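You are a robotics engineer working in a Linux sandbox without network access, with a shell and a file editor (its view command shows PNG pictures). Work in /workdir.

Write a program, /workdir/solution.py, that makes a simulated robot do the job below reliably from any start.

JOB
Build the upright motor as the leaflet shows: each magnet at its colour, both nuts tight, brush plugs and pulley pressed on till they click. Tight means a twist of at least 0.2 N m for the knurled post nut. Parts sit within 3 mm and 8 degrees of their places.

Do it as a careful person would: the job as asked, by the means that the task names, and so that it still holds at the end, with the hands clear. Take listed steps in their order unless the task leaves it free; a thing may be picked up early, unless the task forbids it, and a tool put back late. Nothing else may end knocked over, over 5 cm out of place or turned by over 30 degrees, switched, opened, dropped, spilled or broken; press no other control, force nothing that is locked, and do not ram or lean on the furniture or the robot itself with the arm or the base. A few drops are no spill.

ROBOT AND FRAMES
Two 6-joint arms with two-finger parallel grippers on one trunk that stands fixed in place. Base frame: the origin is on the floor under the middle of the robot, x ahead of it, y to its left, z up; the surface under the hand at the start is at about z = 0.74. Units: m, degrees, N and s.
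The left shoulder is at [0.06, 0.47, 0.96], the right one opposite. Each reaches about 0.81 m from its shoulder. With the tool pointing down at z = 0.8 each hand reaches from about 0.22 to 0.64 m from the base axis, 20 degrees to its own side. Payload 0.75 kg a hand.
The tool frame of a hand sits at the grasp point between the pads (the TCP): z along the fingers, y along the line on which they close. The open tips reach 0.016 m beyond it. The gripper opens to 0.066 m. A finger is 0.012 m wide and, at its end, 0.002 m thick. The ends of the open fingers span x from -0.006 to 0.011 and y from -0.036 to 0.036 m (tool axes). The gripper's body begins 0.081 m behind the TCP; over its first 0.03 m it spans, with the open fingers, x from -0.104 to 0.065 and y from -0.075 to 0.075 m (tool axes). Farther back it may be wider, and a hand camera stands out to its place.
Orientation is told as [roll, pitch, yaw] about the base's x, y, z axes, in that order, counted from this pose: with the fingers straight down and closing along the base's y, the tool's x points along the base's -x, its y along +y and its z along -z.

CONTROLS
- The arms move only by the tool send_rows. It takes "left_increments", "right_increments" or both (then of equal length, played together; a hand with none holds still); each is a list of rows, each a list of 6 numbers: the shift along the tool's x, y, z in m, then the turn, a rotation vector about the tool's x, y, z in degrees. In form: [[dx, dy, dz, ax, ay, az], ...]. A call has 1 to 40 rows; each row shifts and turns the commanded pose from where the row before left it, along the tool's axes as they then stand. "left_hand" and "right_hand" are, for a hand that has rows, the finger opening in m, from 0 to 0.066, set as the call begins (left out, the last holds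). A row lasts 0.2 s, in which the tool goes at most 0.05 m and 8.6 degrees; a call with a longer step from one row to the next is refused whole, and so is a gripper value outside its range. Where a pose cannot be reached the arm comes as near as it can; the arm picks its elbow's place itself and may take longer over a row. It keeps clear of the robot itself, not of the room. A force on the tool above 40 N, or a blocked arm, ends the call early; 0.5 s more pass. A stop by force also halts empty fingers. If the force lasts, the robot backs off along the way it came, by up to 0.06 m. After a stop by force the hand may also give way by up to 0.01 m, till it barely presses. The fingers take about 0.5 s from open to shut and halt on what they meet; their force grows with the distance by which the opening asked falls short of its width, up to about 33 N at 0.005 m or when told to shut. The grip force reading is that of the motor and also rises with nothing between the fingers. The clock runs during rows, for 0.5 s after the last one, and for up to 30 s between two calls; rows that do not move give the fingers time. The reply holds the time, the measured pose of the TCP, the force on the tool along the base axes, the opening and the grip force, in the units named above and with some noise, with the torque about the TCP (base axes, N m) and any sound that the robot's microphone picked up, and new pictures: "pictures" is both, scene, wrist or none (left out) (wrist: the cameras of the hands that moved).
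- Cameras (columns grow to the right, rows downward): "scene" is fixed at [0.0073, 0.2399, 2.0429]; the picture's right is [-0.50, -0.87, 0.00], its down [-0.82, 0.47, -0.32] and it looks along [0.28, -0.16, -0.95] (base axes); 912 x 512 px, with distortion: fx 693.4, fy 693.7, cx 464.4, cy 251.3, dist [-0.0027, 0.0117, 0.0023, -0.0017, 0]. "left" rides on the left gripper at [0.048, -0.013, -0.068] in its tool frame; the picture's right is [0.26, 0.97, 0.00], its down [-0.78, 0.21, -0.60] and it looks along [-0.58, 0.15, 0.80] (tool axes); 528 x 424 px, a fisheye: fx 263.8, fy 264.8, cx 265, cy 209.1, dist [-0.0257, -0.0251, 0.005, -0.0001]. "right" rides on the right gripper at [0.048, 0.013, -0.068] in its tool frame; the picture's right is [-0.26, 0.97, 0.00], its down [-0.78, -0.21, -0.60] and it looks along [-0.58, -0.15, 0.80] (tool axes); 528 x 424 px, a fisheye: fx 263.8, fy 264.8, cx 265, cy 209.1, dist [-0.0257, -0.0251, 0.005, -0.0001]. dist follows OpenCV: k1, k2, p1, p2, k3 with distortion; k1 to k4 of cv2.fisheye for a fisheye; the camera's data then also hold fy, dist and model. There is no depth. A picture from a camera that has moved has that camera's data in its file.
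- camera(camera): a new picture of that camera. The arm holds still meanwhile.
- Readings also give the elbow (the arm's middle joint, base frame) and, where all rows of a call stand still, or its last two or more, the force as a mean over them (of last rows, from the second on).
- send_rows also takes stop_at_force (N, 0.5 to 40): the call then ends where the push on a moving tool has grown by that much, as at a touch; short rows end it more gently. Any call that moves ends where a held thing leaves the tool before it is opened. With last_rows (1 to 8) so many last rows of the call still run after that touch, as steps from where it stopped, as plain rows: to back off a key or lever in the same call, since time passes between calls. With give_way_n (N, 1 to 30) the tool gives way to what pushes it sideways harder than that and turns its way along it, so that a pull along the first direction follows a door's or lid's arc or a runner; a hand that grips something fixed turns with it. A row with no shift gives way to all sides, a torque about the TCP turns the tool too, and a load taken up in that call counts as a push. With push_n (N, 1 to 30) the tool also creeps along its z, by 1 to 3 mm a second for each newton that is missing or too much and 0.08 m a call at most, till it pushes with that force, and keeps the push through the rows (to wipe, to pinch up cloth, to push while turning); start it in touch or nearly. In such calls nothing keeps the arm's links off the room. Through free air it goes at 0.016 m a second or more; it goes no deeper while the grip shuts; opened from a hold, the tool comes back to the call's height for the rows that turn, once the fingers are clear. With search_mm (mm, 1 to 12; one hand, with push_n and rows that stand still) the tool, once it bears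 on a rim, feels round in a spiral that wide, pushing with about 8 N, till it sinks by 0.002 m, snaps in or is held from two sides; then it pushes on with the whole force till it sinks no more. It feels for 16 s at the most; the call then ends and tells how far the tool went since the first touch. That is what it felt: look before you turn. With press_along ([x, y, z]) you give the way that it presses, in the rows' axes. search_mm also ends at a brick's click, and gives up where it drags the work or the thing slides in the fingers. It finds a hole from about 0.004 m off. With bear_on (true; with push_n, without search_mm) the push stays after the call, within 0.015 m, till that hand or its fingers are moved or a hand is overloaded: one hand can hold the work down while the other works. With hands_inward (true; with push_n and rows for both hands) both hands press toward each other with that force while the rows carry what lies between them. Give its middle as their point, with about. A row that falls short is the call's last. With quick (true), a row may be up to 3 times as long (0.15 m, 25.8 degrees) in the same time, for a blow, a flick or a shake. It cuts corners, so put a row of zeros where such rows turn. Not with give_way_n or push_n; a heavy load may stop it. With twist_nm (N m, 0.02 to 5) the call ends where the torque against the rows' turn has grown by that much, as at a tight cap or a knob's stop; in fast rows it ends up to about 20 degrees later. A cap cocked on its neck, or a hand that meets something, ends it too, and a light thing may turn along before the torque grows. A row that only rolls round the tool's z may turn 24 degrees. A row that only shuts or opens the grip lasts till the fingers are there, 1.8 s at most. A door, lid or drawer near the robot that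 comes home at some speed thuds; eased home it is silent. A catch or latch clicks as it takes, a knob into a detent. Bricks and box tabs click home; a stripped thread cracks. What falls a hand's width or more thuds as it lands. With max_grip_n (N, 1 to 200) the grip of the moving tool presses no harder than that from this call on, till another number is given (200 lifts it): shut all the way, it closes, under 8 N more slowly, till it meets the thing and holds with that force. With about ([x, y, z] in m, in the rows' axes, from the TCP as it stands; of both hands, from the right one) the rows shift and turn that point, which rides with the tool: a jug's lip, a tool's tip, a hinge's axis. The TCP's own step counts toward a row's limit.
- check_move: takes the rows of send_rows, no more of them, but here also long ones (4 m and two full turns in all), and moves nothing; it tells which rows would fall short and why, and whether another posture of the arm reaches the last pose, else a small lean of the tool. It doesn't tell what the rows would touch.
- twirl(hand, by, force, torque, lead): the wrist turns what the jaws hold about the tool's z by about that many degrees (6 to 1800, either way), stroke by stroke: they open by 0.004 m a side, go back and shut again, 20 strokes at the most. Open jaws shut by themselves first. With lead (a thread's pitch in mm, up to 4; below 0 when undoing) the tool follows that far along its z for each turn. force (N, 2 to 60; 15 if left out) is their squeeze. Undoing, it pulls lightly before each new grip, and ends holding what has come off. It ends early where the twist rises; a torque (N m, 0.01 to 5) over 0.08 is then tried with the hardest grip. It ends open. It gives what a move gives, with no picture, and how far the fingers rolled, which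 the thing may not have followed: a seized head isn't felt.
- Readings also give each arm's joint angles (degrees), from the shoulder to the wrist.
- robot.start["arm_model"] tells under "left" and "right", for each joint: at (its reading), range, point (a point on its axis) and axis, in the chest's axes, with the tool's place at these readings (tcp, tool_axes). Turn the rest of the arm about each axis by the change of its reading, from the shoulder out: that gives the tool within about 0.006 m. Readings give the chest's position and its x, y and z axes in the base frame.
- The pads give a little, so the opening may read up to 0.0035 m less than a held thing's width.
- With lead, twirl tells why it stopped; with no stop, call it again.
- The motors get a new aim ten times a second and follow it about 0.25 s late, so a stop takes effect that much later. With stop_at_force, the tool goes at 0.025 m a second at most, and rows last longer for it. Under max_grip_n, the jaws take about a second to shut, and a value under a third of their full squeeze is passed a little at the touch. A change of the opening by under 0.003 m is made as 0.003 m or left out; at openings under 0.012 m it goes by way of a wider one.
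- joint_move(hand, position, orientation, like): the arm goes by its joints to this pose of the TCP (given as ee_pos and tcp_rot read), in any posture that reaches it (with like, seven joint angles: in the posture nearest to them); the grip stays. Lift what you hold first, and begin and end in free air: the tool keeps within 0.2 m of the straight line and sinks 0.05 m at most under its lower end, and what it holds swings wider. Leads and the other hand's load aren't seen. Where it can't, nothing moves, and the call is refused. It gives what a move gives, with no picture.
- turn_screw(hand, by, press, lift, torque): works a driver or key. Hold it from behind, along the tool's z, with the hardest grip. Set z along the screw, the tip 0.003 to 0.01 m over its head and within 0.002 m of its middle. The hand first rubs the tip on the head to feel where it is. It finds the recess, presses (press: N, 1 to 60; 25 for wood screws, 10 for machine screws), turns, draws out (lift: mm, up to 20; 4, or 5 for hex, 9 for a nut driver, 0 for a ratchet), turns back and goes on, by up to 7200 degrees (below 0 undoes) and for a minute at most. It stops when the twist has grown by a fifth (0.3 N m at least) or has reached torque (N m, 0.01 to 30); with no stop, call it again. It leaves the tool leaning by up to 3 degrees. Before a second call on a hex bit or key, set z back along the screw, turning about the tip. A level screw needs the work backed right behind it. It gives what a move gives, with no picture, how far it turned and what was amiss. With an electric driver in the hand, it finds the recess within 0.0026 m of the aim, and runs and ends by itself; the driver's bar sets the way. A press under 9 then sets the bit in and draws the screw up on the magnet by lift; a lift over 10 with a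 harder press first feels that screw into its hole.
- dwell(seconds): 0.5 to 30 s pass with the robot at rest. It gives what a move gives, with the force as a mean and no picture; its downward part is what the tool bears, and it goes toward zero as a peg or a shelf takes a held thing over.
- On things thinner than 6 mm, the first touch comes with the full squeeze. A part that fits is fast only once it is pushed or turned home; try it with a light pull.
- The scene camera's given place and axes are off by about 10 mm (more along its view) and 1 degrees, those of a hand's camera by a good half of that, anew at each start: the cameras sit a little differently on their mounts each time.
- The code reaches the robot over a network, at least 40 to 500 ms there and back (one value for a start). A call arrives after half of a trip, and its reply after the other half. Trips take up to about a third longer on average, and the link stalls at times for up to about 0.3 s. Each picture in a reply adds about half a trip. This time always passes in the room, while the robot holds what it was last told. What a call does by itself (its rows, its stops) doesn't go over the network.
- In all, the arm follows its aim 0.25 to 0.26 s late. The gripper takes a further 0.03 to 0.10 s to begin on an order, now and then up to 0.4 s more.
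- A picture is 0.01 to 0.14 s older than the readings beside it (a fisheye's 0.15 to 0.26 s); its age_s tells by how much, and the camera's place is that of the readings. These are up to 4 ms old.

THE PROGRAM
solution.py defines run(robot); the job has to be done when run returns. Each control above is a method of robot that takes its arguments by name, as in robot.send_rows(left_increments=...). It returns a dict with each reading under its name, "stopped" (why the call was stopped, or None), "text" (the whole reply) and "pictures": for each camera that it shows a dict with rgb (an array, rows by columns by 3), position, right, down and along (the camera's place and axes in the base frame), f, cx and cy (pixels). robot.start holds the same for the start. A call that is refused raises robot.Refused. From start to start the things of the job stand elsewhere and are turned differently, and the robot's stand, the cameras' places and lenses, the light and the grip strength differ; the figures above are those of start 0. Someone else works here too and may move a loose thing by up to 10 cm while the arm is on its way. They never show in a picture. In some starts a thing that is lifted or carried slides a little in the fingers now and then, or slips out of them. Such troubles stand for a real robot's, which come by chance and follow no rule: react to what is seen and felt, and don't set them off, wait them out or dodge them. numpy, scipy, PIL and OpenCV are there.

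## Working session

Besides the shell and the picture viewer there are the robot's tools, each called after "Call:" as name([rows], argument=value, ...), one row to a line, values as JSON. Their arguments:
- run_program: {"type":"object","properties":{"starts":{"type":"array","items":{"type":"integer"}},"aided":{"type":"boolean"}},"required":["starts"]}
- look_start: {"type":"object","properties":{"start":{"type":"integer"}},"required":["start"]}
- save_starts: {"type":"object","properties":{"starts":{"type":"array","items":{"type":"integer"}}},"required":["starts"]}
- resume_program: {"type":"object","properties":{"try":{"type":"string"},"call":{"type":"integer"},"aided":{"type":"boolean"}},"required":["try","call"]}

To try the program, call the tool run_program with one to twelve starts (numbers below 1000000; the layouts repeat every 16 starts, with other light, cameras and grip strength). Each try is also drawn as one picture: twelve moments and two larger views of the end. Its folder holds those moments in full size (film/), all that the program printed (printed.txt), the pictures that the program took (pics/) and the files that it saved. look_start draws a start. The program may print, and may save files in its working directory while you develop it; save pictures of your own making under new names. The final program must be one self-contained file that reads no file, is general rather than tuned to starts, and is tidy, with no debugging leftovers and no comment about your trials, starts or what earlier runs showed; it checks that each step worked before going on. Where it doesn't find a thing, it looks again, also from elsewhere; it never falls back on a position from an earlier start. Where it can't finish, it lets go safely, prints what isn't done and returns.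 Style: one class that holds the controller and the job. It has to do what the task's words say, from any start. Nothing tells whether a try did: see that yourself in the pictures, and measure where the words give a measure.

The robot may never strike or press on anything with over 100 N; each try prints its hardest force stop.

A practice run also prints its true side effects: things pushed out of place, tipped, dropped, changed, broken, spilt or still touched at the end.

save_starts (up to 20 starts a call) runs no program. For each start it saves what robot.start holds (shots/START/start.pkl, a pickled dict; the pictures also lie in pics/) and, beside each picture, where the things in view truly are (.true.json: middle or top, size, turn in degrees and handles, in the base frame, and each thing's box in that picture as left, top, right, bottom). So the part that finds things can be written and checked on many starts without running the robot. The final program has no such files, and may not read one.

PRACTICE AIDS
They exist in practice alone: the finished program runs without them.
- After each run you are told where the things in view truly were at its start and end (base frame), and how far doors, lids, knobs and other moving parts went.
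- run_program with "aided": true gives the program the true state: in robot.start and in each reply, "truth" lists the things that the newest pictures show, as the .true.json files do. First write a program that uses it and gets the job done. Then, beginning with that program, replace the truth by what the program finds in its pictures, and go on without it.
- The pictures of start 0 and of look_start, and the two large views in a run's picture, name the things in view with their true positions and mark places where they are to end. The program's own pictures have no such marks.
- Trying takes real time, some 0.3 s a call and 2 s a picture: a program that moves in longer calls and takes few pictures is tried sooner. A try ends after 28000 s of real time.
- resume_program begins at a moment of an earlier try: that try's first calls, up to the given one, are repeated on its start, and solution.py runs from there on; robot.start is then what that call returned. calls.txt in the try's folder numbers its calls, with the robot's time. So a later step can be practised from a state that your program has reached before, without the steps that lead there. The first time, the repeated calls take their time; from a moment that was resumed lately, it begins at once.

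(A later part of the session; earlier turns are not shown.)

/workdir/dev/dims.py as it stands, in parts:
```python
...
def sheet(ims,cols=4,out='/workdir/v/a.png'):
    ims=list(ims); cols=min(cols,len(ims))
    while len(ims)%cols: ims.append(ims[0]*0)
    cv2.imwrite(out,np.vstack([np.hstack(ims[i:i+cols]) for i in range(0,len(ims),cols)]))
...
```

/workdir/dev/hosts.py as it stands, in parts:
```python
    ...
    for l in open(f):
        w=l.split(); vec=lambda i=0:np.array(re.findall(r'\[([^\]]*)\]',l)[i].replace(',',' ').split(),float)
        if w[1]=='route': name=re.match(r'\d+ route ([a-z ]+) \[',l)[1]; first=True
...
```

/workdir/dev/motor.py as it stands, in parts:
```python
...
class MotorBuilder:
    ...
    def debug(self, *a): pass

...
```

View /workdir/runs/046_start207/film.png

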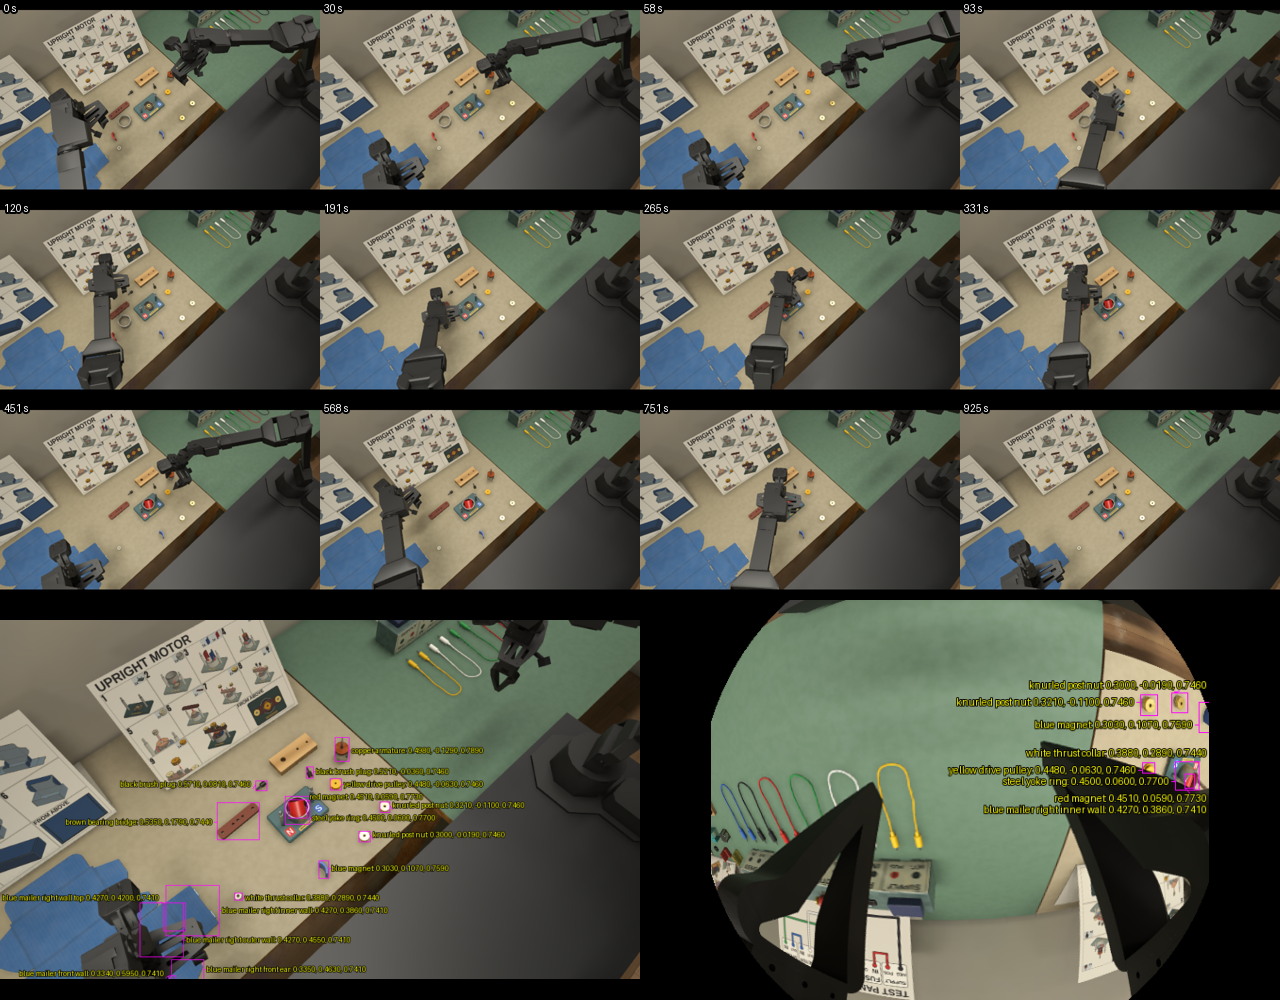

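```bash
cd /workdir; ls runs/046_start207 runs/046_start207/pics | head -100; sed -n 60,130p runs/046_start207/calls.txt | cut -c1-220
```

```text
runs/046_start207:
calls.txt
film
film.png
pics
printed.txt
solution.py

runs/046_start207/pics:
000_left.json
000_left.png
000_right.json
000_right.png
000_scene.json
000_scene.png
004_right.json
004_right.png
007_right.json
007_right.png
010_right.json
010_right.png
013_right.json
013_right.png
016_right.json
016_right.png
019_right.json
019_right.png
022_right.json
022_right.png
024_right.json
024_right.png
027_right.json
027_right.png
030_right.json
030_right.png
033_right.json
033_right.png
038_left.json
038_left.png
041_left.json
041_left.png
044_left.json
044_left.png
047_left.json
047_left.png
050_left.json
050_left.png
052_left.json
052_left.png
055_left.json
055_left.png
058_left.json
058_left.png
060_left.json
060_left.png
063_left.json
063_left.png
065_left.json
065_left.png
068_left.json
068_left.png
070_left.json
070_left.png
075_left.json
075_left.png
079_left.json
079_left.png
082_left.json
082_left.png
089_left.json
089_left.png
094_left.json
094_left.png
096_left.json
096_left.png
102_left.json
102_left.png
108_left.json
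108_left.png
114_left.json
114_left.png
129_left.json
129_left.png
135_left.json
135_left.png
142_left.json
142_left.png
144_left.json
144_left.png
146_left.json
146_left.png
148_left.json
148_left.png
151_left.json
151_left.png
153_left.json
153_left.png
158_right.json
158_right.png
160_right.json
60 210.5 s send_rows
61 213.4 s send_rows
62 216.0 s send_rows
63 217.5 s send_rows
64 220.6 s send_rows
65 223.1 s send_rows
66 224.1 s send_rows
67 227.1 s send_rows
68 235.8 s send_rows
69 237.0 s send_rows
70 237.9 s send_rows
71 240.2 s send_rows
72 241.2 s send_rows
73 243.2 s send_rows
74 245.8 s send_rows
75 247.5 s send_rows
76 249.7 s send_rows
77 250.6 s send_rows
78 259.6 s send_rows
79 262.4 s send_rows
80 264.9 s send_rows
81 267.5 s send_rows
82 268.4 s send_rows
83 271.4 s send_rows
84 273.9 s send_rows
85 276.5 s send_rows
86 279.0 s send_rows
87 280.0 s send_rows
88 283.0 s send_rows
89 285.5 s send_rows
90 286.7 s send_rows
91 287.8 s send_rows
92 289.0 s send_rows
93 290.1 s send_rows
94 291.3 s send_rows
95 292.4 s send_rows
96 293.6 s send_rows
97 294.8 s send_rows
98 298.7 s send_rows
99 301.3 s send_rows
100 303.9 s send_rows
101 304.8 s send_rows
102 308.3 s send_rows
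103 310.8 s send_rows
104 313.4 s send_rows
105 316.0 s send_rows
106 316.9 s send_rows
107 320.2 s send_rows
108 321.8 s send_rows
109 323.5 s send_rows
110 325.1 s send_rows
111 331.0 s send_rows
112 331.9 s send_rows
113 334.8 s send_rows
114 335.8 s send_rows
115 338.3 s send_rows
116 339.2 s send_rows
117 343.7 s send_rows
118 344.7 s send_rows
119 360.0 s send_rows
120 360.9 s send_rows
121 367.8 s send_rows
122 368.8 s send_rows
123 377.7 s send_rows
124 386.5 s send_rows
125 388.0 s send_rows
126 389.0 s send_rows
127 394.3 s send_rows
128 395.2 s send_rows
129 428.1 s send_rows
130 429.1 s send_rows
```

```bash
cd /workdir && cat > dev/sheet.py <<'E'
import sys, cv2, numpy as np, glob
run=sys.argv[1]; ims=[]
for n in sys.argv[2:]:
    f=glob.glob(f'/workdir/runs/{run}/pics/{int(n):03d}_*.png')[0]
    im=cv2.imread(f); cv2.putText(im,n,(5,25),0,0.9,(0,255,255),2); ims.append(im)
while len(ims)%3: ims.append(np.zeros_like(ims[0]))
cv2.imwrite('/workdir/v/sheet.png',np.vstack([np.hstack(ims[i:i+3]) for i in range(0,len(ims),3)]))
E
./py dev/sheet.py 046_start207 89 94 96 102 108 114 129 144 148; cat src/d_parts.py
```

```text
# ------------------------------------------------------------------ the parts
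# A part's frame has its origin under its middle and z upward as it sits in the motor.

ALL_ROUND, TWO_WAYS = range(0, 360, 15), (0, 180)
UPRIGHT = np.eye(4)
MAGNET_CHORD = 13.4


def on_side(height, middle, way=90):
    return shift(z=height) @ turn('y', way) @ shift(z=-middle)


def upside_down(height):
    return shift(z=height) @ turn('x', 180)


def is_lying(pose):
    return abs(pose[2, 2]) < 0.7


def kind_of(body, colour, width, hold, rests, spins=ALL_ROUND, bearings=(0,), raised=3, spare_holds=(), skews=(0,),
            rolls=(0,), flips=False, sunk=0, blind=0, entry=UPRIGHT, drift=0, proud=0, fastening=None):
    """Describes a kind of part.

    colour: in logs against the table. width, hold, bearings: the span, the point and the directions that the
    fingertips take; on a lying part the point is raised. spare_holds: other widths and points that will do to move it
    about, each with the angle by which it swings round as the fingers shut. skews: sideways leans of the hand for that.
    rests: its poses on the table, the usual one first. rolls: how far it may lie rolled over from level.
    spins, flips: the turns that change nothing.
    sunk: its height when it stands in the parts block. blind: up to this angle from above, it hides its own way in.
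    entry: how it is tilted on that way. drift: how far it is led past its seat, along its x, so that a wall guides it.
    proud: how far it stands above its seat until it is fastened.
    """
    skin = skin_of(body)
    return Record(body=body, skin=skin, colour=colour, width=width, hold=np.array(hold, float), rests=rests, spins=spins,
                  bearings=bearings, raised=raised, spare_holds=spare_holds, skews=skews, rolls=rolls, flips=flips,
                  sunk=sunk, blind=blind, entry=entry, drift=drift, proud=proud, fastening=fastening, middle=(skin.min(0) + skin.max(0)) / 2)


def magnet(colour):
    """A magnet's origin lies between its lower tips. It goes in with its lower end first along the ring's wall."""
    on_its_back = shift(0, -4, 25.1) @ turn('x', 12) @ on_side(-MAGNET_CHORD, 19.3)
    return kind_of([prism(25.1, 0, 38.6, at=(-MAGNET_CHORD, 0), bore=19.75, arc=(-47.2, 47.2), vivid=True)], colour, 36.8,
                   (3.7, 0, 31), [shift(-5.9), on_its_back, on_side(0, 19.3, -90)], (0,), TWO_WAYS,
                   skews=(0, 10, -10), rolls=(0, 12, -12), flips=True, entry=turn('y', -13), drift=5)


RING = kind_of([prism(28.6, 0.4, 31, bore=25.65, edges='bottom sides', step=2),
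                prism(28.05, 31, 32.4, bore=25.65, edges='top', step=2)],
               (-0.46, -0.46, -0.47), 58, (0, 0, 16), [UPRIGHT, on_side(29, 16)], flips=True)
RED_MAGNET, BLUE_MAGNET = magnet((-0.35, -0.95, -1.0)), magnet((-0.9, -0.74, -0.37))
ARMATURE = kind_of([prism(2, 0, 12.8, edges='sides'), prism(17.8, 12.8, 41.3), prism(18, 44.1, 51.2),
                    prism(4.4, 51.2, 51.7, edges='top'), prism(2.9, 51.2, 85, edges='top sides', step=1),
                    prism(1.9, 85, 96.5, edges='sides', step=1), prism(1.05, 96.5, 98, edges='top')],
                   (-0.4, -0.55, -0.62), 36, (0, 0, 42.5), [UPRIGHT, on_side(18, 45)], sunk=9.2)
COLLAR = kind_of([prism(7.3, 0, 8.2, bore=3.5, step=1)], (0.13, 0.18, 0.29), 15, (0, 0, 1.7), [UPRIGHT, on_side(7.4, 3.9)],
                 flips=True)
BRIDGE = kind_of([prism(8, 0, 8, half=(58, 14), step=2,
                        holes=[(0, 0, 3.6), (14.5, 0, 3.1), (-14.5, 0, 3.1), (POST_Y, 0, 3.7), (-POST_Y, 0, 3.7)])],
                 (-0.36, -0.72, -0.77), 28, (0, 0, 1.7), [UPRIGHT], TWO_WAYS,
                 spare_holds=[(28, (side * x, 0, 1.7), swing) for side in (1, -1) for x, swing in ((22, 0), (45, 0), (48, 10), (48, -10))],
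                 skews=(0, 4, -4, 7, -7, 10, -10), blind=27)
NUT = kind_of([prism(6.4, -0.3, 3.5, bore=3.2, edges='bottom hole', step=1), prism(12.1, 3.5, 13, bore=3.2, step=1)],
              (0.1, 0.11, 0), 24.2, (0, 0, 3.8), [UPRIGHT, on_side(12.1, 8), upside_down(13)], proud=5.5, fastening='screw')
PLUG = kind_of([prism(1.3, 0, 2, edges='bottom', step=1), prism(2.55, 2, 17.2, edges='sides', step=1),
                prism(6.4, 17.2, 29.8, edges='bottom sides', step=1), prism(5.9, 29.8, 30.3, edges='top', step=1),
                prism(3.15, 30.3, 31, edges='top', step=1)],
               (-0.87, -0.88, -0.87), 13, (0, 0, 20), [on_side(6.4, 15.5), upside_down(31)], raised=5,
               spare_holds=[(5.1, (0, 0, 9), 0)], sunk=5.3, blind=23, proud=1.3, fastening='press')
PULLEY = kind_of([prism(14.1, 0.4, 2.4, edges='bottom sides', step=1.2), prism(11, 2.4, 9.6, edges=''),
                  prism(14.1, 9.6, 11.3, edges='bottom sides', step=1.2), prism(13.5, 11.3, 12, bore=2.7, edges='top', step=1.2)],
                 (0.14, 0.04, -0.6), 28, (0, 0, 1.7), [UPRIGHT, on_side(14.1, 6)], raised=4.3, flips=True, proud=1,
                 fastening='press')
BLOCK = kind_of([prism(0, 0, 22, half=(25, 62), step=3, holes=[(0, 33, 5.5), (0, -13.5, 3.2), (0, -46, 3.2)])],
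                (0.01, -0.1, -0.28), 50, (0, 0, 11), [UPRIGHT], (0,))

FINGERTIP, TOE = np.array([3.3, 0, 16]), np.array([7.0, 0, 16])
SIGHT = np.array([-0.47, 0, 0.88])  # from the hand's camera to the fingertips
KEY_TOP, BRIDGE_TOP, SHOULDER, SHAFT_TOP = 22.6, 83.0, 99.5, 112.5


def mouth_at(height, play, host=None, aside=0, short=0):
    """An opening that a part's lower end has to find, on a fitted host or on the foot.

    It is best met aside of its middle along the part's x, and short of it as seen from the arm's shoulder.
    """
    return Record(height=height, play=play, host=host, aside=aside, short=short)


# The leaflet's steps: name, kind, seat on the foot, and the mouths on the way down.
MAGNET_MOUTHS = [mouth_at(45.8, 2.2, 'ring', aside=-2)]
STEPS = (
    ('ring', RING, shift(z=13.8), [mouth_at(KEY_TOP, 1.3)]),
    ('red magnet', RED_MAGNET, turn('z', 90) @ shift(MAGNET_CHORD, 0, 16.4), MAGNET_MOUTHS),
    ('blue magnet', BLUE_MAGNET, turn('z', -90) @ shift(MAGNET_CHORD, 0, 16.4), MAGNET_MOUTHS),
    ('armature', ARMATURE, shift(z=14.5), [mouth_at(42.4, 2.0), mouth_at(23, 0.9, short=1.1)]),
    ('collar', COLLAR, shift(z=66.3), [mouth_at(SHAFT_TOP, 2.0, 'armature'), mouth_at(SHOULDER, 0.9, 'armature')]),
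    ('bridge', BRIDGE, shift(z=75) @ turn('z', 90),
     [mouth_at(SHAFT_TOP, 1.5, 'armature'), mouth_at(SHOULDER, 0.9), mouth_at(STUD_TOP, 0.9)]),
    ('left nut', NUT, shift(0, POST_Y, BRIDGE_TOP), [mouth_at(STUD_TOP + 0.8, 0.9)]),
    ('right nut', NUT, shift(0, -POST_Y, BRIDGE_TOP), [mouth_at(STUD_TOP + 0.8, 0.9)]),
    ('left plug', PLUG, shift(0, 14.5, 66.4), [mouth_at(BRIDGE_TOP, 0.8, 'bridge')]),
    ('right plug', PLUG, shift(0, -14.5, 66.4), [mouth_at(BRIDGE_TOP, 0.8, 'bridge')]),
    ('pulley', PULLEY, shift(z=SHOULDER), [mouth_at(SHAFT_TOP, 1.0)]))


def turns_freely(kind, pose):
    return kind.spins is ALL_ROUND and not is_lying(pose)


def yaws_of(kind, rest, step):
    """The turns on the table that make a part in this rest look different."""
    return (0,) if turns_freely(kind, rest) else range(0, 180 if kind.spins is TWO_WAYS else 360, step)


def lines_up(kind, seat, pose, lenience=1.0):
    """Whether a pose lies straight over a seat."""
    off = to_six(invert(seat) @ pose)
    spin = 0 if kind.spins is ALL_ROUND else off[5]
    return length(off[:2]) < 2.6 * lenience and np.hypot(length(off[3:5]), spin) < 7 * lenience


def carries_for(kind, toppled):
    """The ways to hold a part: hand, tool pose in the part's frame, width, and whether that will do to put it in.

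    A lying part is taken with the fingertips past its widest line.
    """
    holds = [(kind.width, kind.hold + [0, 0, kind.raised * toppled], 0), *kind.spare_holds]
    leans = [side * lean for side in (1, -1) for lean in (35, 40, 45, 50, *range(60, 141, 10))] if toppled else range(-55, 56, 5)
    rolls = kind.rolls if toppled else (0,)
    for hand, lean, bearing, roll, hold, skew in product(HANDS, leans, kind.bearings, rolls, holds, kind.skews):
        width, at, swing = hold[0], shift(*hold[1]), hold[2]
        depth = 2.2 + 2.8 * np.sin(np.radians(lean)) ** 8 + abs(roll) / 4 if toppled else 0
        grip = at @ turn('z', bearing + roll + swing) @ turn('x', skew) @ turn('y', -lean) @ POINTING_DOWN @ shift(*[0, 0, depth] - FINGERTIP)
        yield Record(hand=hand, grip=grip, width=width, swing=at @ turn('z', swing) @ invert(at), clumsy=1 + abs(swing) / 3,
                     exact=hold is holds[0] and not skew and (toppled or abs(lean) <= 40))


def equivalents(kind, poses, skews=(0,)):
    """For each of the poses, all those that look the same and can be gripped as well."""
    lying = is_lying(poses[0])
    spins = np.add.outer(TWO_WAYS, skews).ravel() if lying and kind.spins is ALL_ROUND else kind.spins
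    flips = [UPRIGHT, upside_down(2 * kind.middle[2])] if lying and kind.flips else [UPRIGHT]
    return np.array(poses)[:, None] @ np.array([turn('z', spin) @ flip for spin in spins for flip in flips])


def clearance(body, pose, cloud):
    """About how far a body of convex solids stays from a cloud of points."""
    local = apply(invert(pose), cloud[length(cloud - pose[:3, 3]) < 200])
    return min((local @ solid.planes[:, :3].T + solid.planes[:, 3]).max(1).min(initial=50) for solid in body)


def fit_resting(views, kind, poses, others, unevenness=0.3):
    """Fits a part that rests on the table, starting from each of the poses."""
    frame = shift(*apply(poses[0], kind.middle))
    spread = [2, 2, unevenness, 0.02, 0.02, 0.01 if turns_freely(kind, poses[0]) else 4]
    return best_fit(views, kind.body, poses, spread, others, frame=frame)


def likely_places(plan_at, free, kind, rest):
    """The poses of a resting part, from the plans' corner, at which its edges match best."""
    scores, ways = np.zeros(free.shape, np.float32), np.zeros(free.shape)
    for yaw in yaws_of(kind, rest, 6):
        score = match_on_plan(plan_at, kind.body, turn('z', yaw) @ rest) * free
        ways[score > scores], scores = yaw, np.maximum(scores, score)
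    for _ in range(5):
        i, j = np.unravel_index(scores.argmax(), scores.shape)
        cv2.circle(scores, (int(j), int(i)), 8, 0, -1)
        yield shift(CELL * i, CELL * j) @ turn('z', ways[i, j]) @ rest


def clearest(views, kind, pose, others):
    """The views, by how well they show a part; the best one first."""
    points = apply(pose, kind.skin[::5])
    return sorted(views, key=lambda view: -in_sight(view, points, others).mean() ** 2 / length(view.camera[:3, 3] - pose[:3, 3]))


def ways_to_rest(views, kind, rest, place, others):
    """For each way that a part in this rest may point, the pose near a place that matches the clearest view best."""
    poses = [shift(*place) @ turn('z', yaw) @ rest for yaw in yaws_of(kind, rest, 10)]
    view = clearest(views, kind, poses[0], others)[0]
    return search(view, kind.body, poses, lattice((18, 18, 0), (1.2, 1.2, 1)), 1.2, others)


def relief(bodies, points):
    """The heights of upright bodies over points on the table."""
    return np.max([np.where(within(solid, apply(invert(pose), points)[:, :2] - solid.at, -0.5), pose[2, 3] + solid.high, points[:, 2])
                   for body, pose in bodies for solid in body], 0)


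def ways_to_perch(views, kind, motor):
    """The poses in which a part that has dropped onto the motor, and lies there at a slant, matches the pictures best."""
    foot, span, spots = motor[0][1], 150, lattice((50, 70), (2, 2)).astype(int)
    heights = relief(motor, apply(foot, lattice((span, span, 0), (1, 1, 1)))).reshape(2 * span + 1, -1) - foot[2, 3]
    maps, step = [edge_maps(view, 2.0, kind.body[0].vivid) for view in views], min(int(400 / np.ptp(kind.skin)), 24)
    slants = [from_six([0, 0, 0, *angles]) for angles in lattice((42, 42, 0), (14, 14, 1)) if length(angles) < 45]
    poses = [slant @ turn('z', yaw) @ kind.rests[0] for slant in slants for yaw in yaws_of(kind, kind.rests[0], step)]
    poses += [turn('z', yaw) @ rest for rest in kind.rests[1:] for yaw in yaws_of(kind, rest, step)]
    poses += [slant for slant in slants if is_lying(kind.rests[0])]
    scores, ways = np.zeros(len(spots)), np.zeros((len(spots), 4, 4))
    for pose in poses:
        pose = shift(*-apply(pose, kind.middle)) @ pose
        skin = apply(pose, kind.skin[::len(kind.skin) // 150 + 1])
        i, j = (spots[:, None] + skin[:, :2].round().astype(int) + span).T
        shifts = np.c_[spots, (heights[i, j] - skin[:, 2:]).max(0)] @ foot[:3, :3].T
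        score = sum(match_edges(view, edges, kind.body, foot @ pose, shifts, (), 40) for view, edges in zip(views, maps))
        better = score > scores
        scores[better], ways[better] = score[better], foot @ pose
        ways[better, :3, 3] += shifts[better]
    for _ in range(20):
        best = scores.argmax()
        scores[length(spots - spots[best]) < 5] = 0
        yield ways[best]


def examine(views, kind, pose, others, perched=False):
    """Fits a loose part in the views that show it best, and rates it by its edges and its colour."""
    views = clearest(views, kind, pose, others)[:4]
    if perched:
        spread = [4, 4, 4, 9, 9, 0.01 if turns_freely(kind, pose) else 9]
        pose = fit(views, kind.body, pose, spread, others, frame=shift(*apply(pose, kind.middle)), reaches=(6, 5, 4, 3, 2)).pose
    found = fit_resting(views, kind, [pose], others)
    tints = [colour for colour in (tint(view, kind.body, found.pose, others) for view in views) if colour is not None]
    off = np.median(tints, 0) - kind.colour + 0.25 * perched if len(tints) > 1 else np.full(3, 9.0)
    hue, hue_off = kind.colour - np.mean(kind.colour), off - off.mean()
    hue_off -= hue * np.clip(hue_off @ hue / (hue @ hue), 0, 1)  # colours are deeper in the shade
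    found.merit = found.support * found.seen / (found.seen + 8) - (1 + perched) * hue_off @ hue_off - off.mean() ** 2 / 2
    return found
```

View /workdir/v/sheet.png

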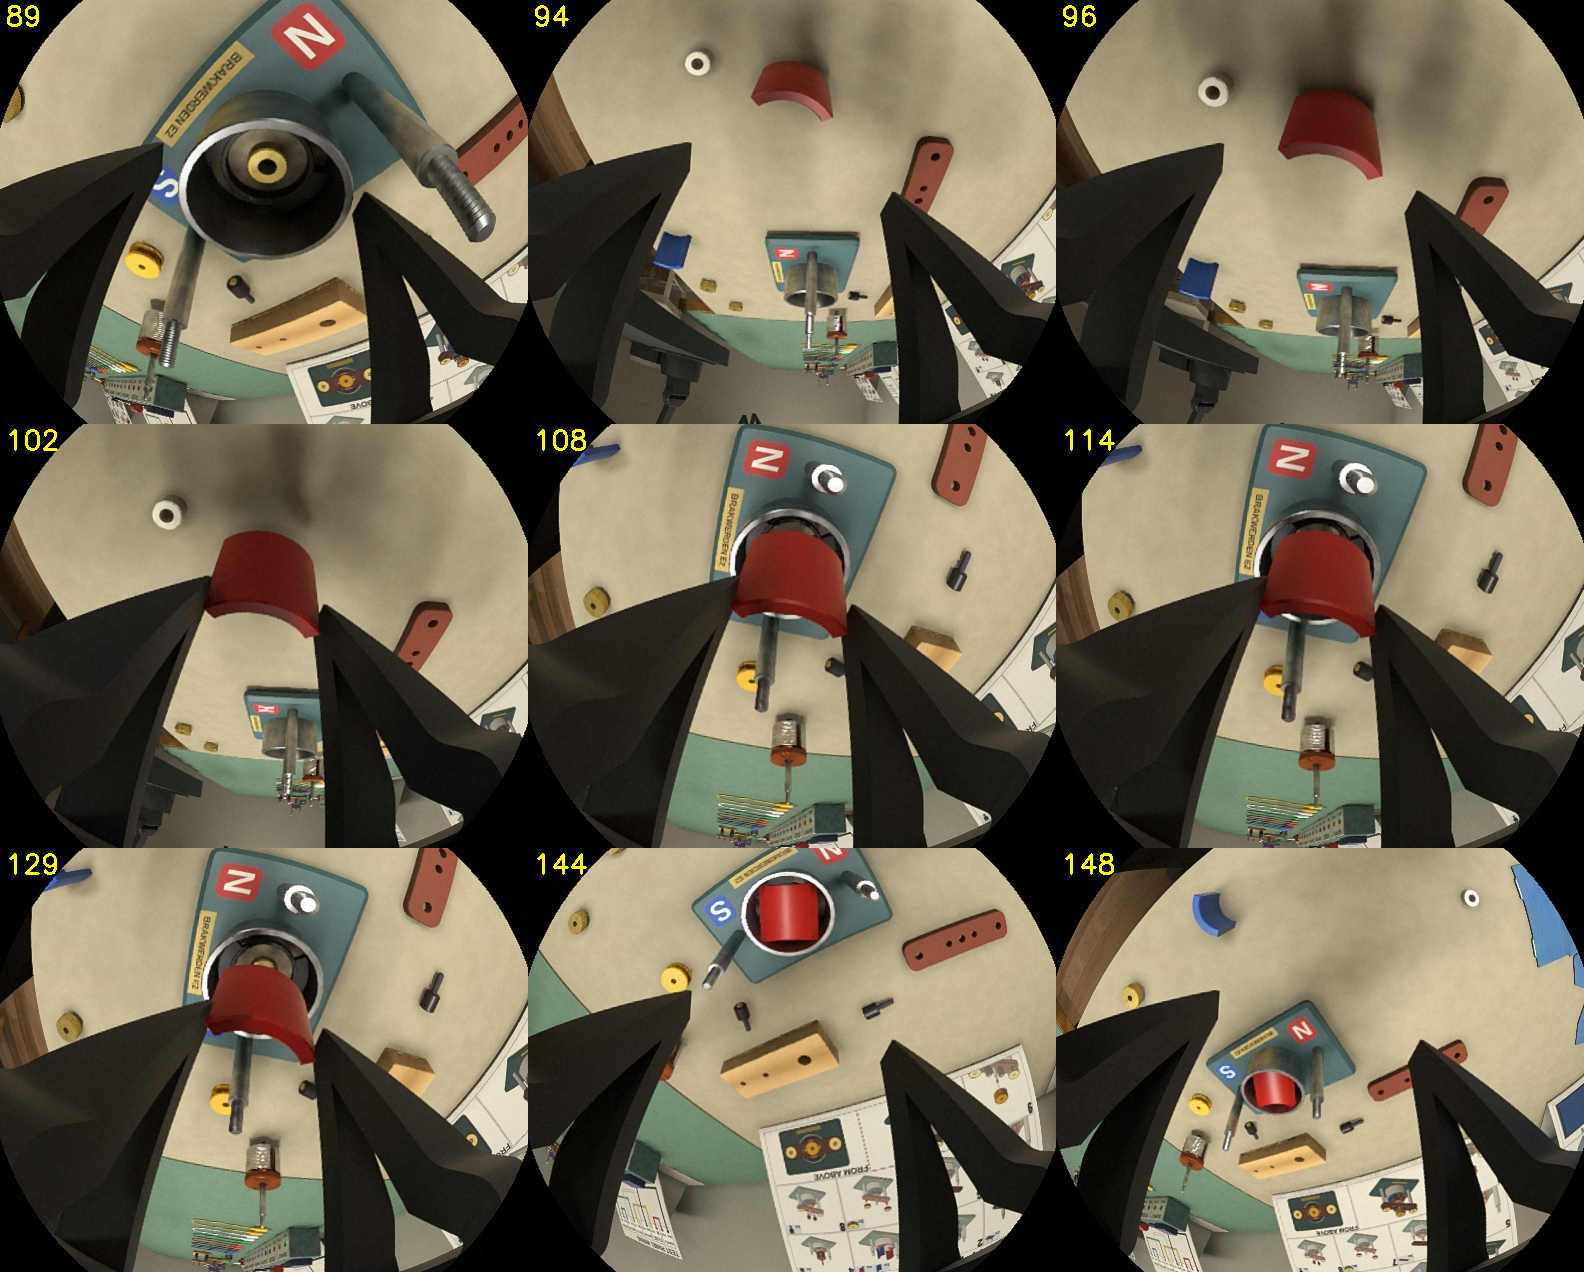

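```bash
cd /workdir && cat dev/upto.py; cat dev/rig.py; cat dev/mag.py; cat dev/g; cat dev/tr.py
```

```text
import sys, traceback
sys.path.insert(0, '/workdir/dev')
from rig import Logged, instrument
import motor
LAST='blue magnet'

def run(robot):
    R = Logged(robot)
    try:
        b = motor.MotorBuilder(R)
        instrument(b, R)
        for name,*_ in motor.STEPS:
            ok=b.install(b.parts[name]); b.debug('DONE', None, None, None, name) if ok else None
            if not ok or name==LAST: break
        print('time', R.log[-1]['r']['time_s'], 'calls', len(R.log))
    except Exception:
        traceback.print_exc(file=sys.stdout)
    finally:
        R.save()
"""dev harness: logs calls, checkpoints the builder"""
import pickle, numpy as np, time, os, cv2, glob
cv2.setNumThreads(1)
np.set_printoptions(precision=2, suppress=True, linewidth=200)
class Logged:
    base=0
    def __init__(s, robot):
        s._r=robot; s.start=robot.start; s.Refused=robot.Refused; s.log=[dict(name='start',kw={},r=robot.start,tag='')]; s.tag=''
    def __getattr__(s,name):
        def f(**kw):
            r=getattr(s._r,name)(**kw); s.log.append(dict(name=name,kw=kw,r=r,tag=s.tag)); return r
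        return f
    def save(s): pickle.dump(s.log,open('log.pkl','wb'))
def truth(r,name): return [t for t in r.get('truth',[]) if name in t['name']]
def true_pose(t):
    """pose of a part (my frames) from a truth entry"""
    import motor as m
    c=np.array(t['centre'])*1e3; n=t['name']; yaw=t['yaw']; h=t['size'][2]*1e3
    if 'foot' in n or 'block' in n: yaw+=90
    if 'plug' in n and c[2]<750: return m.shift(*c)@m.turn('z',yaw)@m.turn('y',-90)@m.shift(z=-15.5)
    if 'plug' in n: h=31
    M=m.shift(*c)@m.turn('z',yaw)@m.shift(z=-h/2)
    return M@m.shift(-5.9) if 'magnet' in n else M
def layout(s):
    import json
    d={}
    for f in glob.glob(f'/workdir/shots/{s%16}/pics/*.true.json'):
        for t in json.load(open(f))['things']:
            if 'centre' in t and 'size' in t: d[(t['name'],tuple(t['centre']))]=t
    return list(d.values())
def true_poses(things,correct=np.eye(4)):
    import motor as m
    out={}
    for name in [s[0] for s in m.STEPS]+['parts block']:
        key={'ring':'yoke ring','left nut':'nut','right nut':'nut','left plug':'brush plug','right plug':'brush plug'}.get(name,name)
        T=sorted([t for t in things if key in t['name']],key=lambda t:-t['centre'][1])
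        if T: out[name]=correct@true_pose(T[-1] if 'right' in name else T[0])
    return out
def fill(b,things,correct=np.eye(4)):
    import motor as m
    for k,v in true_poses(things,correct).items(): b.parts[k].pose=v
    b.area=m.Delaunay(np.vstack([[pose[:2,3] for _,pose in b.scenery()],b.foot[:2,3]+m.lattice((100,150),(100,150))]))
def overlay(view,body,pose,others=(),out=420,half=None):
    import motor as m
    _,uv,_,_=m.visible_edges(view,body,pose,others)
    if not len(uv): uv=np.array([[264.,212]]); half=200
    c=(uv.min(0)+uv.max(0))/2; half=half or (uv.max(0)-uv.min(0)).max()/2+14; s=out/2/half
    im=cv2.warpAffine(view.lens['rgb'][:,:,::-1],np.array([[-s,0,out/2+s*c[0]],[0,-s,out/2+s*c[1]]]),(out,out),flags=cv2.INTER_CUBIC)
    im=(255*(im/255.)**.75).astype(np.uint8)
    for u in uv: cv2.circle(im,tuple(int(v) for v in (out/2-(u-c)*s)*4),3,(0,255,0),-1,cv2.LINE_8,2)
    return im
KINDS='RING RED_MAGNET BLUE_MAGNET ARMATURE COLLAR BRIDGE NUT PLUG PULLEY BLOCK'.split()
def instrument(b,R,folder='dbg'):
    os.makedirs(folder,exist_ok=True); out=open('debug.txt','a')
    def debug(tag,view,body,found,info=None):
        n=len(R.log)-1+R.base; line=f"{n} {tag} "+(f"sup {found.support:.2f} n {found.seen:.0f} " if found is not None else '')+(' '.join(str(x if isinstance(x,(str,list,bool)) else np.round(x,2)) for x in info) if isinstance(info,tuple) else str(info))
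        if tag=='DONE':
            line+=f" t={b.reply['time_s']:.0f} "+str([(t['name'][:9],(np.array(t['centre'])*1e3).round().astype(int).tolist(),t['yaw'],t.get('tilt')) for t in [t for l in R.log if l['r'].get('pictures') for t in [l['r'].get('truth',[])]][-1] if (info.split()[-1] in t['name'] or 'foot' in t['name']) and 'centre' in t and 'size' in t])
        out.write(line+'\n'); out.flush()
        if tag in('DONE','MISHAP','route'): checkpoint(b,R,f'{n:04d}')
        if view is not None:
            im=overlay(view,body,found.pose); cv2.putText(im,f'{n} {tag} {found.support:.2f}',(4,14),0,.5,(0,0,255),1); cv2.imwrite(f"{folder}/{n:04d}_{tag.replace(' ','_')}.jpg",im)
    b.debug=debug; record_cases(b,R)
def record_cases(b,R):
    os.makedirs('cases',exist_ok=True)
    def wrap(name):
        old=getattr(b,name)
        def f(*a):
            checkpoint(b,R,f"cases/{len(R.log)-1+R.base:04d}_{name}_{a[0] if isinstance(a[0],str) else getattr(a[0],'name','')}".replace(' ','-')); return old(*a)
        setattr(b,name,f)
    for name in 'confirm refit_held refit_motor refit_host gap_under'.split(): wrap(name)
def checkpoint(b,R,name):
    d={k:v for k,v in b.__dict__.items() if k not in('robot','debug','reply') and not callable(v)}
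    import sys; m=sys.modules[type(b).__module__]
    kinds={id(getattr(m,k)):k for k in KINDS}
    class P(pickle.Pickler):
        def persistent_id(s,o): return kinds.get(id(o))
    with open(f'{name}.pkl' if '/' in name else f'ck_{name}.pkl','wb') as f: P(f).dump((d,len(R.log)-1+R.base))
def restore(b,R,path):
    import motor as m
    class U(pickle.Unpickler):
        def persistent_load(s,k): return getattr(m,k.upper(),None)
    d,R.base=U(open(path,'rb')).load(); b.__dict__.update(d); b.robot=R; b.reply=R.start
    if isinstance(b.sightings,list): b.sightings={(h,*q):(s,1) for h,q,s in b.sightings}
    names=[s[0] for s in m.STEPS]; last=max([i for i,n in enumerate(names) if b.parts[n].fitted or any(a.held is b.parts[n] for a in b.arms.values())],default=-1)
    for i,n in enumerate(names+['parts block']):
        if not hasattr(b.parts[n],'done'): b.parts[n].done=i<last
        if not hasattr(b.parts[n],'failures'): b.parts[n].failures=[]
def notes(r): return [l for l in r['text'].split('\n') if not l.startswith(('left_','right_','chest','left joints','right joints'))]
def all_truth(log):
    d={}
    for l in log:
        for t in l['r'].get('truth',[]):
            if 'centre' in t and 'size' in t: d.setdefault((t['name'],tuple(np.round(t['centre'],2))),t)
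    return list(d.values())
def resume(robot,run,n):
    """builder as it stood after call n of an earlier try (held/fitted state is that of the last checkpoint)"""
    import motor as m, dims
    L=dims.log_of(run); b=dims.builder(run,n); n0=b.robot.base; R=Logged(robot); R.base=n
    for l in L[n0+1:n+1]:
        b.reply=l['r']
        for h in m.HANDS:
            if h+'_increments' in l['kw']:
                a=b.arms[h]; a.parked=False
                for row in l['kw'][h+'_increments']: a.command=a.command@m.from_six(np.array(row)*[1e3,1e3,1e3,1,1,1])
                if l['r']['stopped']: a.command=b.reading(h)
    b.robot=R; b.reply=robot.start; instrument(b,R); return b,R
def seen_truth(b,*names): return [(t['name'][:4],(np.array(t['centre'])*1e3).round().astype(int).tolist(),t['yaw']) for t in b.reply.get('truth',[]) if any(n in t['name'] for n in names) and 'centre' in t and t['centre'][2]>.77]
"""mag.py RUN a z: magnet truth per call"""
from dims import *
L=log_of(sys.argv[1])
for n in range(int(sys.argv[2]),int(sys.argv[3])+1):
    r=L[n]['r']; T={t['name']:t for t in r.get('truth',[])}
    print(n,'pic' if r.get('pictures') else '   ',[(k[:4],(np.array(t['centre'])*1e3).round(1).tolist(),t['yaw'],t.get('tilt'),t['size']) for k,t in T.items() if ('magnet' in k or 'ring' in k) and t['centre'][2]>.765])
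print(T.get('red magnet'))
#!/bin/bash
# g RUN a z [pattern]: debug lines between calls a and z
awk -v a=$2 -v z=$3 '$1>=a && $1<=z' /workdir/runs/$1/debug.txt | grep -v "neighbour\|calibrate" | grep -E "${4:-.}" | sed 's/  */ /g; s/\[ /[/g; s/ \]/]/g; s/stopped in row//; s/; the commanded pose.*//' | cut -c1-${W:-150}
"""tr.py RUN NAME a z: a thing's truth, call by call (only changes)"""
from dims import *
L=log_of(sys.argv[1]); last=None
for n in range(int(sys.argv[3]),min(int(sys.argv[4])+1,len(L))):
    r=L[n]['r']; now=[((np.array(t['centre'])*1e3).round().astype(int).tolist(),t['yaw'],t.get('tilt')) for t in r.get('truth',[]) if sys.argv[2] in t['name'] and 'panel' not in t['name'] and 'centre' in t]
    if now!=last: print(n,*now,'w %.1f %.1f'%(r['left_gripper_width']*1e3,r['right_gripper_width']*1e3),r.get('heard') or '')
    last=now
```

```bash
cd /workdir && cat > dev/magstat.py <<'E'
"""magstat.py RUNGLOBS: the magnets' pecks"""
import sys, glob, re, numpy as np
for g in sys.argv[1:]:
  for d in sorted(glob.glob(f'/workdir/runs/{g}*')):
    try: L=open(d+'/debug.txt').read().split('\n')
    except: continue
    cur=None; out=[]
    for l in L:
        w=l.split()
        if len(w)<2: continue
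        if w[1]=='route': cur=' '.join(w[2:4]) if 'magnet' in l else None; 
        if not cur: continue
        if w[1]=='route': out.append('| '+cur[0]+':'+re.sub(r"[\[\]\(\)', ]+",' ',l[l.index('['):]).strip())
        if w[1]=='peck':
            v=re.findall(r'\[([^\]]*)\]',l); at=np.array(v[1].split(),float); out.append('(%.1f %.1f %.1f)'%tuple(at))
        if w[1]=='MISHAP': out.append('MISHAP '+' '.join(w[2:])[:40])
    print(d.split('/')[-1][:3],d.split('start')[-1],' '.join(out))
E
./py dev/magstat.py 034 035 038 040 042 043 045 | cut -c1-260
```

```text
034 13 | r:l 0.3 l 2.5 15.0 2.05 36.8 (0.3 -0.6 -3.6) | b:l 0.1 l 3.2 5.0 8.02 36.8 (-0.3 -0.6 -4.4)
034 16 | r:l 0.4 l 1.8 10.0 3.02 36.8 (0.5 0.3 -5.8) | b:l 0.3 l 2.0 10.0 2.98 36.8 (0.5 -0.2 -4.0)
034 17 | r:l 0.1 l 0.2 l 1.5 l 6.9 0.0 0.0 36.8 | r:l 1.5 l 6.9 35.0 21.97 36.8 (-0.2 -0.5 -4.4) | b:l 0.6 l 6.8 20.0 33.02 36.8 (1.1 -0.3 -4.6)
034 27 | r:l 1.1 l 1.8 15.0 1.99 36.8 (0.3 -1.1 -4.7) (0.2 0.1 -5.5) | b:l 0.1 l 3.4 5.0 8.0 36.8 (0.6 -0.2 -3.4)
034 3 | r:l 2.8 l 3.8 30.0 16.98 36.8 (0.1 -0.1 -4.8) | b:l 0.1 l 3.1 5.0 7.98 36.8 (0.6 -0.3 -2.7)
034 8 | r:l 0.1 l 0.0 r 0.2 r 1.7 0.0 0.0 36.8 | r:r 0.2 r 1.7 10.0 2.99 36.8 (1.0 0.1 -5.8) | b:r 1.9 r 2.5 20.0 6.99 36.8 (0.9 0.2 -4.5)
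035 43 | r:l 0.6 l 6.0 10.0 3.0 36.8 (0.1 -0.7 -4.8) | b:l 0.1 l 3.2 5.0 8.01 36.8 (0.3 0.8 -4.7)
035 48 | r:l 0.4 l 2.0 10.0 3.01 36.8 (0.3 0.2 -5.3) | b:l 0.3 l 2.0 10.0 2.97 36.8 (0.7 -0.1 -4.1)
035 52 | r:l 1.0 l 1.8 10.0 3.02 36.8 (1.1 0.0 -4.0) | b:l 0.1 l 2.0 10.0 2.97 36.8 (0.3 -0.7 -5.4)
035 54 | r:l 1.5 l 3.1 10.0 2.98 36.8 (0.1 -1.2 -4.1) | b:l 0.7 l 2.7 5.0 8.03 36.8 (1.1 0.3 -4.0)
035 56 | r:l 0.0 l 0.0 r 0.2 r 1.7 0.0 0.0 36.8 | r:r 0.2 r 1.7 10.0 3.01 36.8 (0.8 -0.1 -4.2) | b:r 1.1 r 2.9 25.0 11.99 36.8 (0.8 -0.6 -5.3)
035 61 | r:l 0.3 l 2.4 15.0 2.04 36.8 (-0.7 -0.5 -5.3) | b:l 0.1 l 3.1 5.0 8.01 36.8 (0.1 -0.9 -4.0)
038 23 | r:r 1.0 r 3.7 5.0 17.98 36.8 (1.1 0.5 -5.0) | b:r 1.0 r 6.2 10.0 23.01 36.8 (1.3 0.5 -4.0)
038 26 | r:l 0.8 l 2.1 15.0 1.98 36.8 (-0.8 -0.5 -4.3) | b:l 0.1 l 4.0 0.0 13.01 36.8 (1.3 -0.1 -3.4)
038 31 | r:l 0.9 l 2.0 15.0 2.0 36.8 (0.5 -0.4 -4.3) | b:l 0.1 l 2.8 5.0 8.0 36.8 (1.7 -0.3 -3.0)
038 46 | r:l 0.3 l 0.0 r 0.2 r 1.5 0.0 0.0 36.8 | r:r 0.2 r 1.5 10.0 3.0 36.8 (0.5 -0.3 -5.5) | b:r 0.3 r 1.7 15.0 2.03 36.8 (0.6 -0.2 -5.6) (0.1 0.7 -5.7)
038 60 | r:l 0.1 l 0.3 r 0.2 r 3.2 0.0 0.0 36.8 | r:r 0.2 r 3.2 0.0 13.03 36.8 (1.3 -0.4 -4.6) | b:r 1.1 r 3.2 20.0 7.0 36.8 (-0.1 1.0 -3.5)
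038 77 | r:l 0.3 l 2.6 15.0 2.04 36.8 (-0.6 -0.7 -3.6) | b:l 0.1 l 3.2 5.0 8.02 36.8 (-0.7 -0.4 -5.6)
040 100 | r:l 1.0 l 1.7 10.0 3.0 36.8 (0.7 0.1 -4.5) | b:l 0.3 l 1.9 15.0 2.01 36.8 (-0.1 -0.3 -4.8)
040 101 | r:l 0.8 l 1.8 15.0 2.01 36.8 (0.3 -0.9 -3.7) | b:l 0.9 l 2.6 5.0 8.03 36.8 (0.5 -0.3 -4.8)
040 103 | r:r 1.0 r 3.4 5.0 17.98 36.8 (1.4 -0.0 -4.4) | b:r 1.0 r 6.3 10.0 23.03 36.8 (0.4 -0.5 -5.4)
040 105 | r:l 0.5 l 0.1 r 0.3 r 1.7 10.0 10.0 36.8 | r:r 0.3 r 1.7 10.0 2.98 36.8 (0.3 0.4 -3.6) | b:r 0.2 r 2.7 10.0 3.0 36.8 (-0.4 0.0 -5.2)
040 96 | r:l 0.4 l 1.7 10.0 3.0 36.8 (0.5 -0.7 -4.1) | b:l 0.4 l 1.8 15.0 1.99 36.8 (0.5 -1.1 -2.8)
040 99 | r:l 2.9 l 3.9 30.0 17.0 36.8 (0.2 0.2 -4.2) | b:l 0.1 l 3.0 5.0 8.0 36.8 (0.2 -0.8 -5.2)
042 113 | r:l 0.1 l 0.8 r 0.4 r 7.2 5.0 5.0 36.8 | r:r 0.4 r 7.2 15.0 28.03 36.8 (0.8 0.0 -4.9) | b:l 0.6 l 6.5 20.0 33.02 36.8 (0.7 -0.0 -5.4)
042 114 | r:l 0.3 l 2.3 5.0 8.01 36.8 (0.1 -1.4 -5.0) | b:l 0.2 l 1.9 10.0 2.99 36.8 (0.7 0.5 -5.6)
042 118 | r:l 1.5 l 3.2 10.0 3.03 36.8 (0.1 -0.7 -4.0) | b:l 0.7 l 2.7 5.0 8.01 36.8 (0.3 -0.9 -4.2)
042 120 | r:l 0.0 l 0.0 r 0.2 r 1.9 0.0 0.0 36.8 | r:r 0.2 r 1.9 10.0 3.0 36.8 (0.9 -0.6 -5.4) | b:r 1.1 r 3.3 25.0 11.98 36.8 (0.4 -0.1 -4.5)
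042 121 | r:l 0.5 l 0.1 r 0.3 r 1.7 10.0 10.0 36.8 | r:r 0.3 r 1.7 10.0 2.95 36.8 (0.8 -0.6 -5.2) | b:r 0.2 r 2.7 10.0 3.0 36.8 (0.9 -0.0 -5.6)
042 123 | r:l 1.1 l 1.7 15.0 1.96 36.8 (0.1 -0.6 -3.7) | b:l 0.3 l 3.2 10.0 3.0 36.8 (-0.3 0.8 -7.8)
043 130 | r:l 0.3 l 2.3 5.0 7.99 36.8 (0.1 -0.7 -4.1) | b:l 0.3 l 1.7 15.0 1.99 36.8 (0.6 -0.6 -3.8)
043 135 | r:r 1.1 r 3.4 5.0 17.98 36.8 (0.9 -0.9 -5.2) | b:r 1.1 r 6.4 10.0 23.02 36.8 (0.5 -0.2 -6.3)
043 137 
043 140 | r:l 0.1 l 0.3 r 0.2 r 3.4 0.0 0.0 36.8 | r:r 0.2 r 3.4 0.0 12.99 36.8 (0.3 -0.6 -5.5) | b:r 1.1 r 2.9 20.0 6.99 36.8 (0.6 0.3 -3.8)
043 141 | r:l 0.3 l 2.5 15.0 2.03 36.8 (0.5 -0.9 -4.2) | b:l 0.1 l 3.3 5.0 8.02 36.8 (0.4 -0.7 -4.3)
043 142 | r:l 0.3 l 0.0 r 0.2 r 1.7 0.0 0.0 36.8 | r:r 0.2 r 1.7 10.0 3.01 36.8 (0.3 0.0 -5.2) | b:r 0.3 r 1.6 15.0 2.03 36.8 (0.5 -0.7 -4.8)
045 150 | r:l 1.5 l 3.2 10.0 3.01 36.8 (0.3 -0.7 -3.3) | b:l 0.7 l 2.8 5.0 7.99 36.8 (0.5 0.1 -5.0)
045 152 | r:l 0.0 l 0.0 r 0.2 r 1.9 0.0 0.0 36.8 | r:r 0.2 r 1.9 10.0 3.0 36.8 (0.9 1.3 -2.5) | b:r 1.2 r 3.2 25.0 11.99 36.8 (0.9 -1.3 -5.1)
045 154 | r:l 0.7 l 2.0 15.0 1.97 36.8 (0.0 -0.7 -4.2) | b:l 0.2 l 3.9 5.0 8.01 36.8 (1.4 -0.7 -3.4) MISHAP the blue magnet has turned between the f MISHAP the blue magnet is not between the finge | b:l 0.9 l 2.6 5.0 8.0 36.8 (1.0 0.2 -5.0)
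045 155 | r:l 1.1 l 1.7 15.0 2.0 36.8 (-0.0 -0.7 -4.4) | b:l 0.1 l 3.3 5.0 7.99 36.8 (0.6 -0.6 -3.9)
045 156 | r:l 0.1 l 0.3 r 0.2 r 3.4 0.0 0.0 36.8 | r:r 0.2 r 3.4 0.0 13.03 36.8 (1.0 0.1 -3.6) | b:r 1.1 r 3.1 20.0 7.01 36.8 (0.0 1.2 -4.4)
045 157 | r:l 0.3 l 2.5 15.0 2.05 36.8 (0.1 -0.0 -4.5) (-0.4 -0.2 -5.7) | b:l 0.1 l 3.1 5.0 8.02 36.8 (0.1 -0.6 -4.5)
045 159 | r:l 0.9 l 1.9 15.0 2.0 36.8 (0.1 -0.6 -5.2) | b:l 0.1 l 2.6 5.0 7.99 36.8 (-0.3 0.8 -6.8)
045 173 | r:l 0.3 l 2.5 15.0 2.06 36.8 (-0.4 -0.6 -4.8) | b:l 0.1 l 3.2 5.0 8.01 36.8 (-0.4 -0.2 -5.2)
```

```bash
cd /workdir && cp dev/upto.py solution.py
```

```text
(no output)
```

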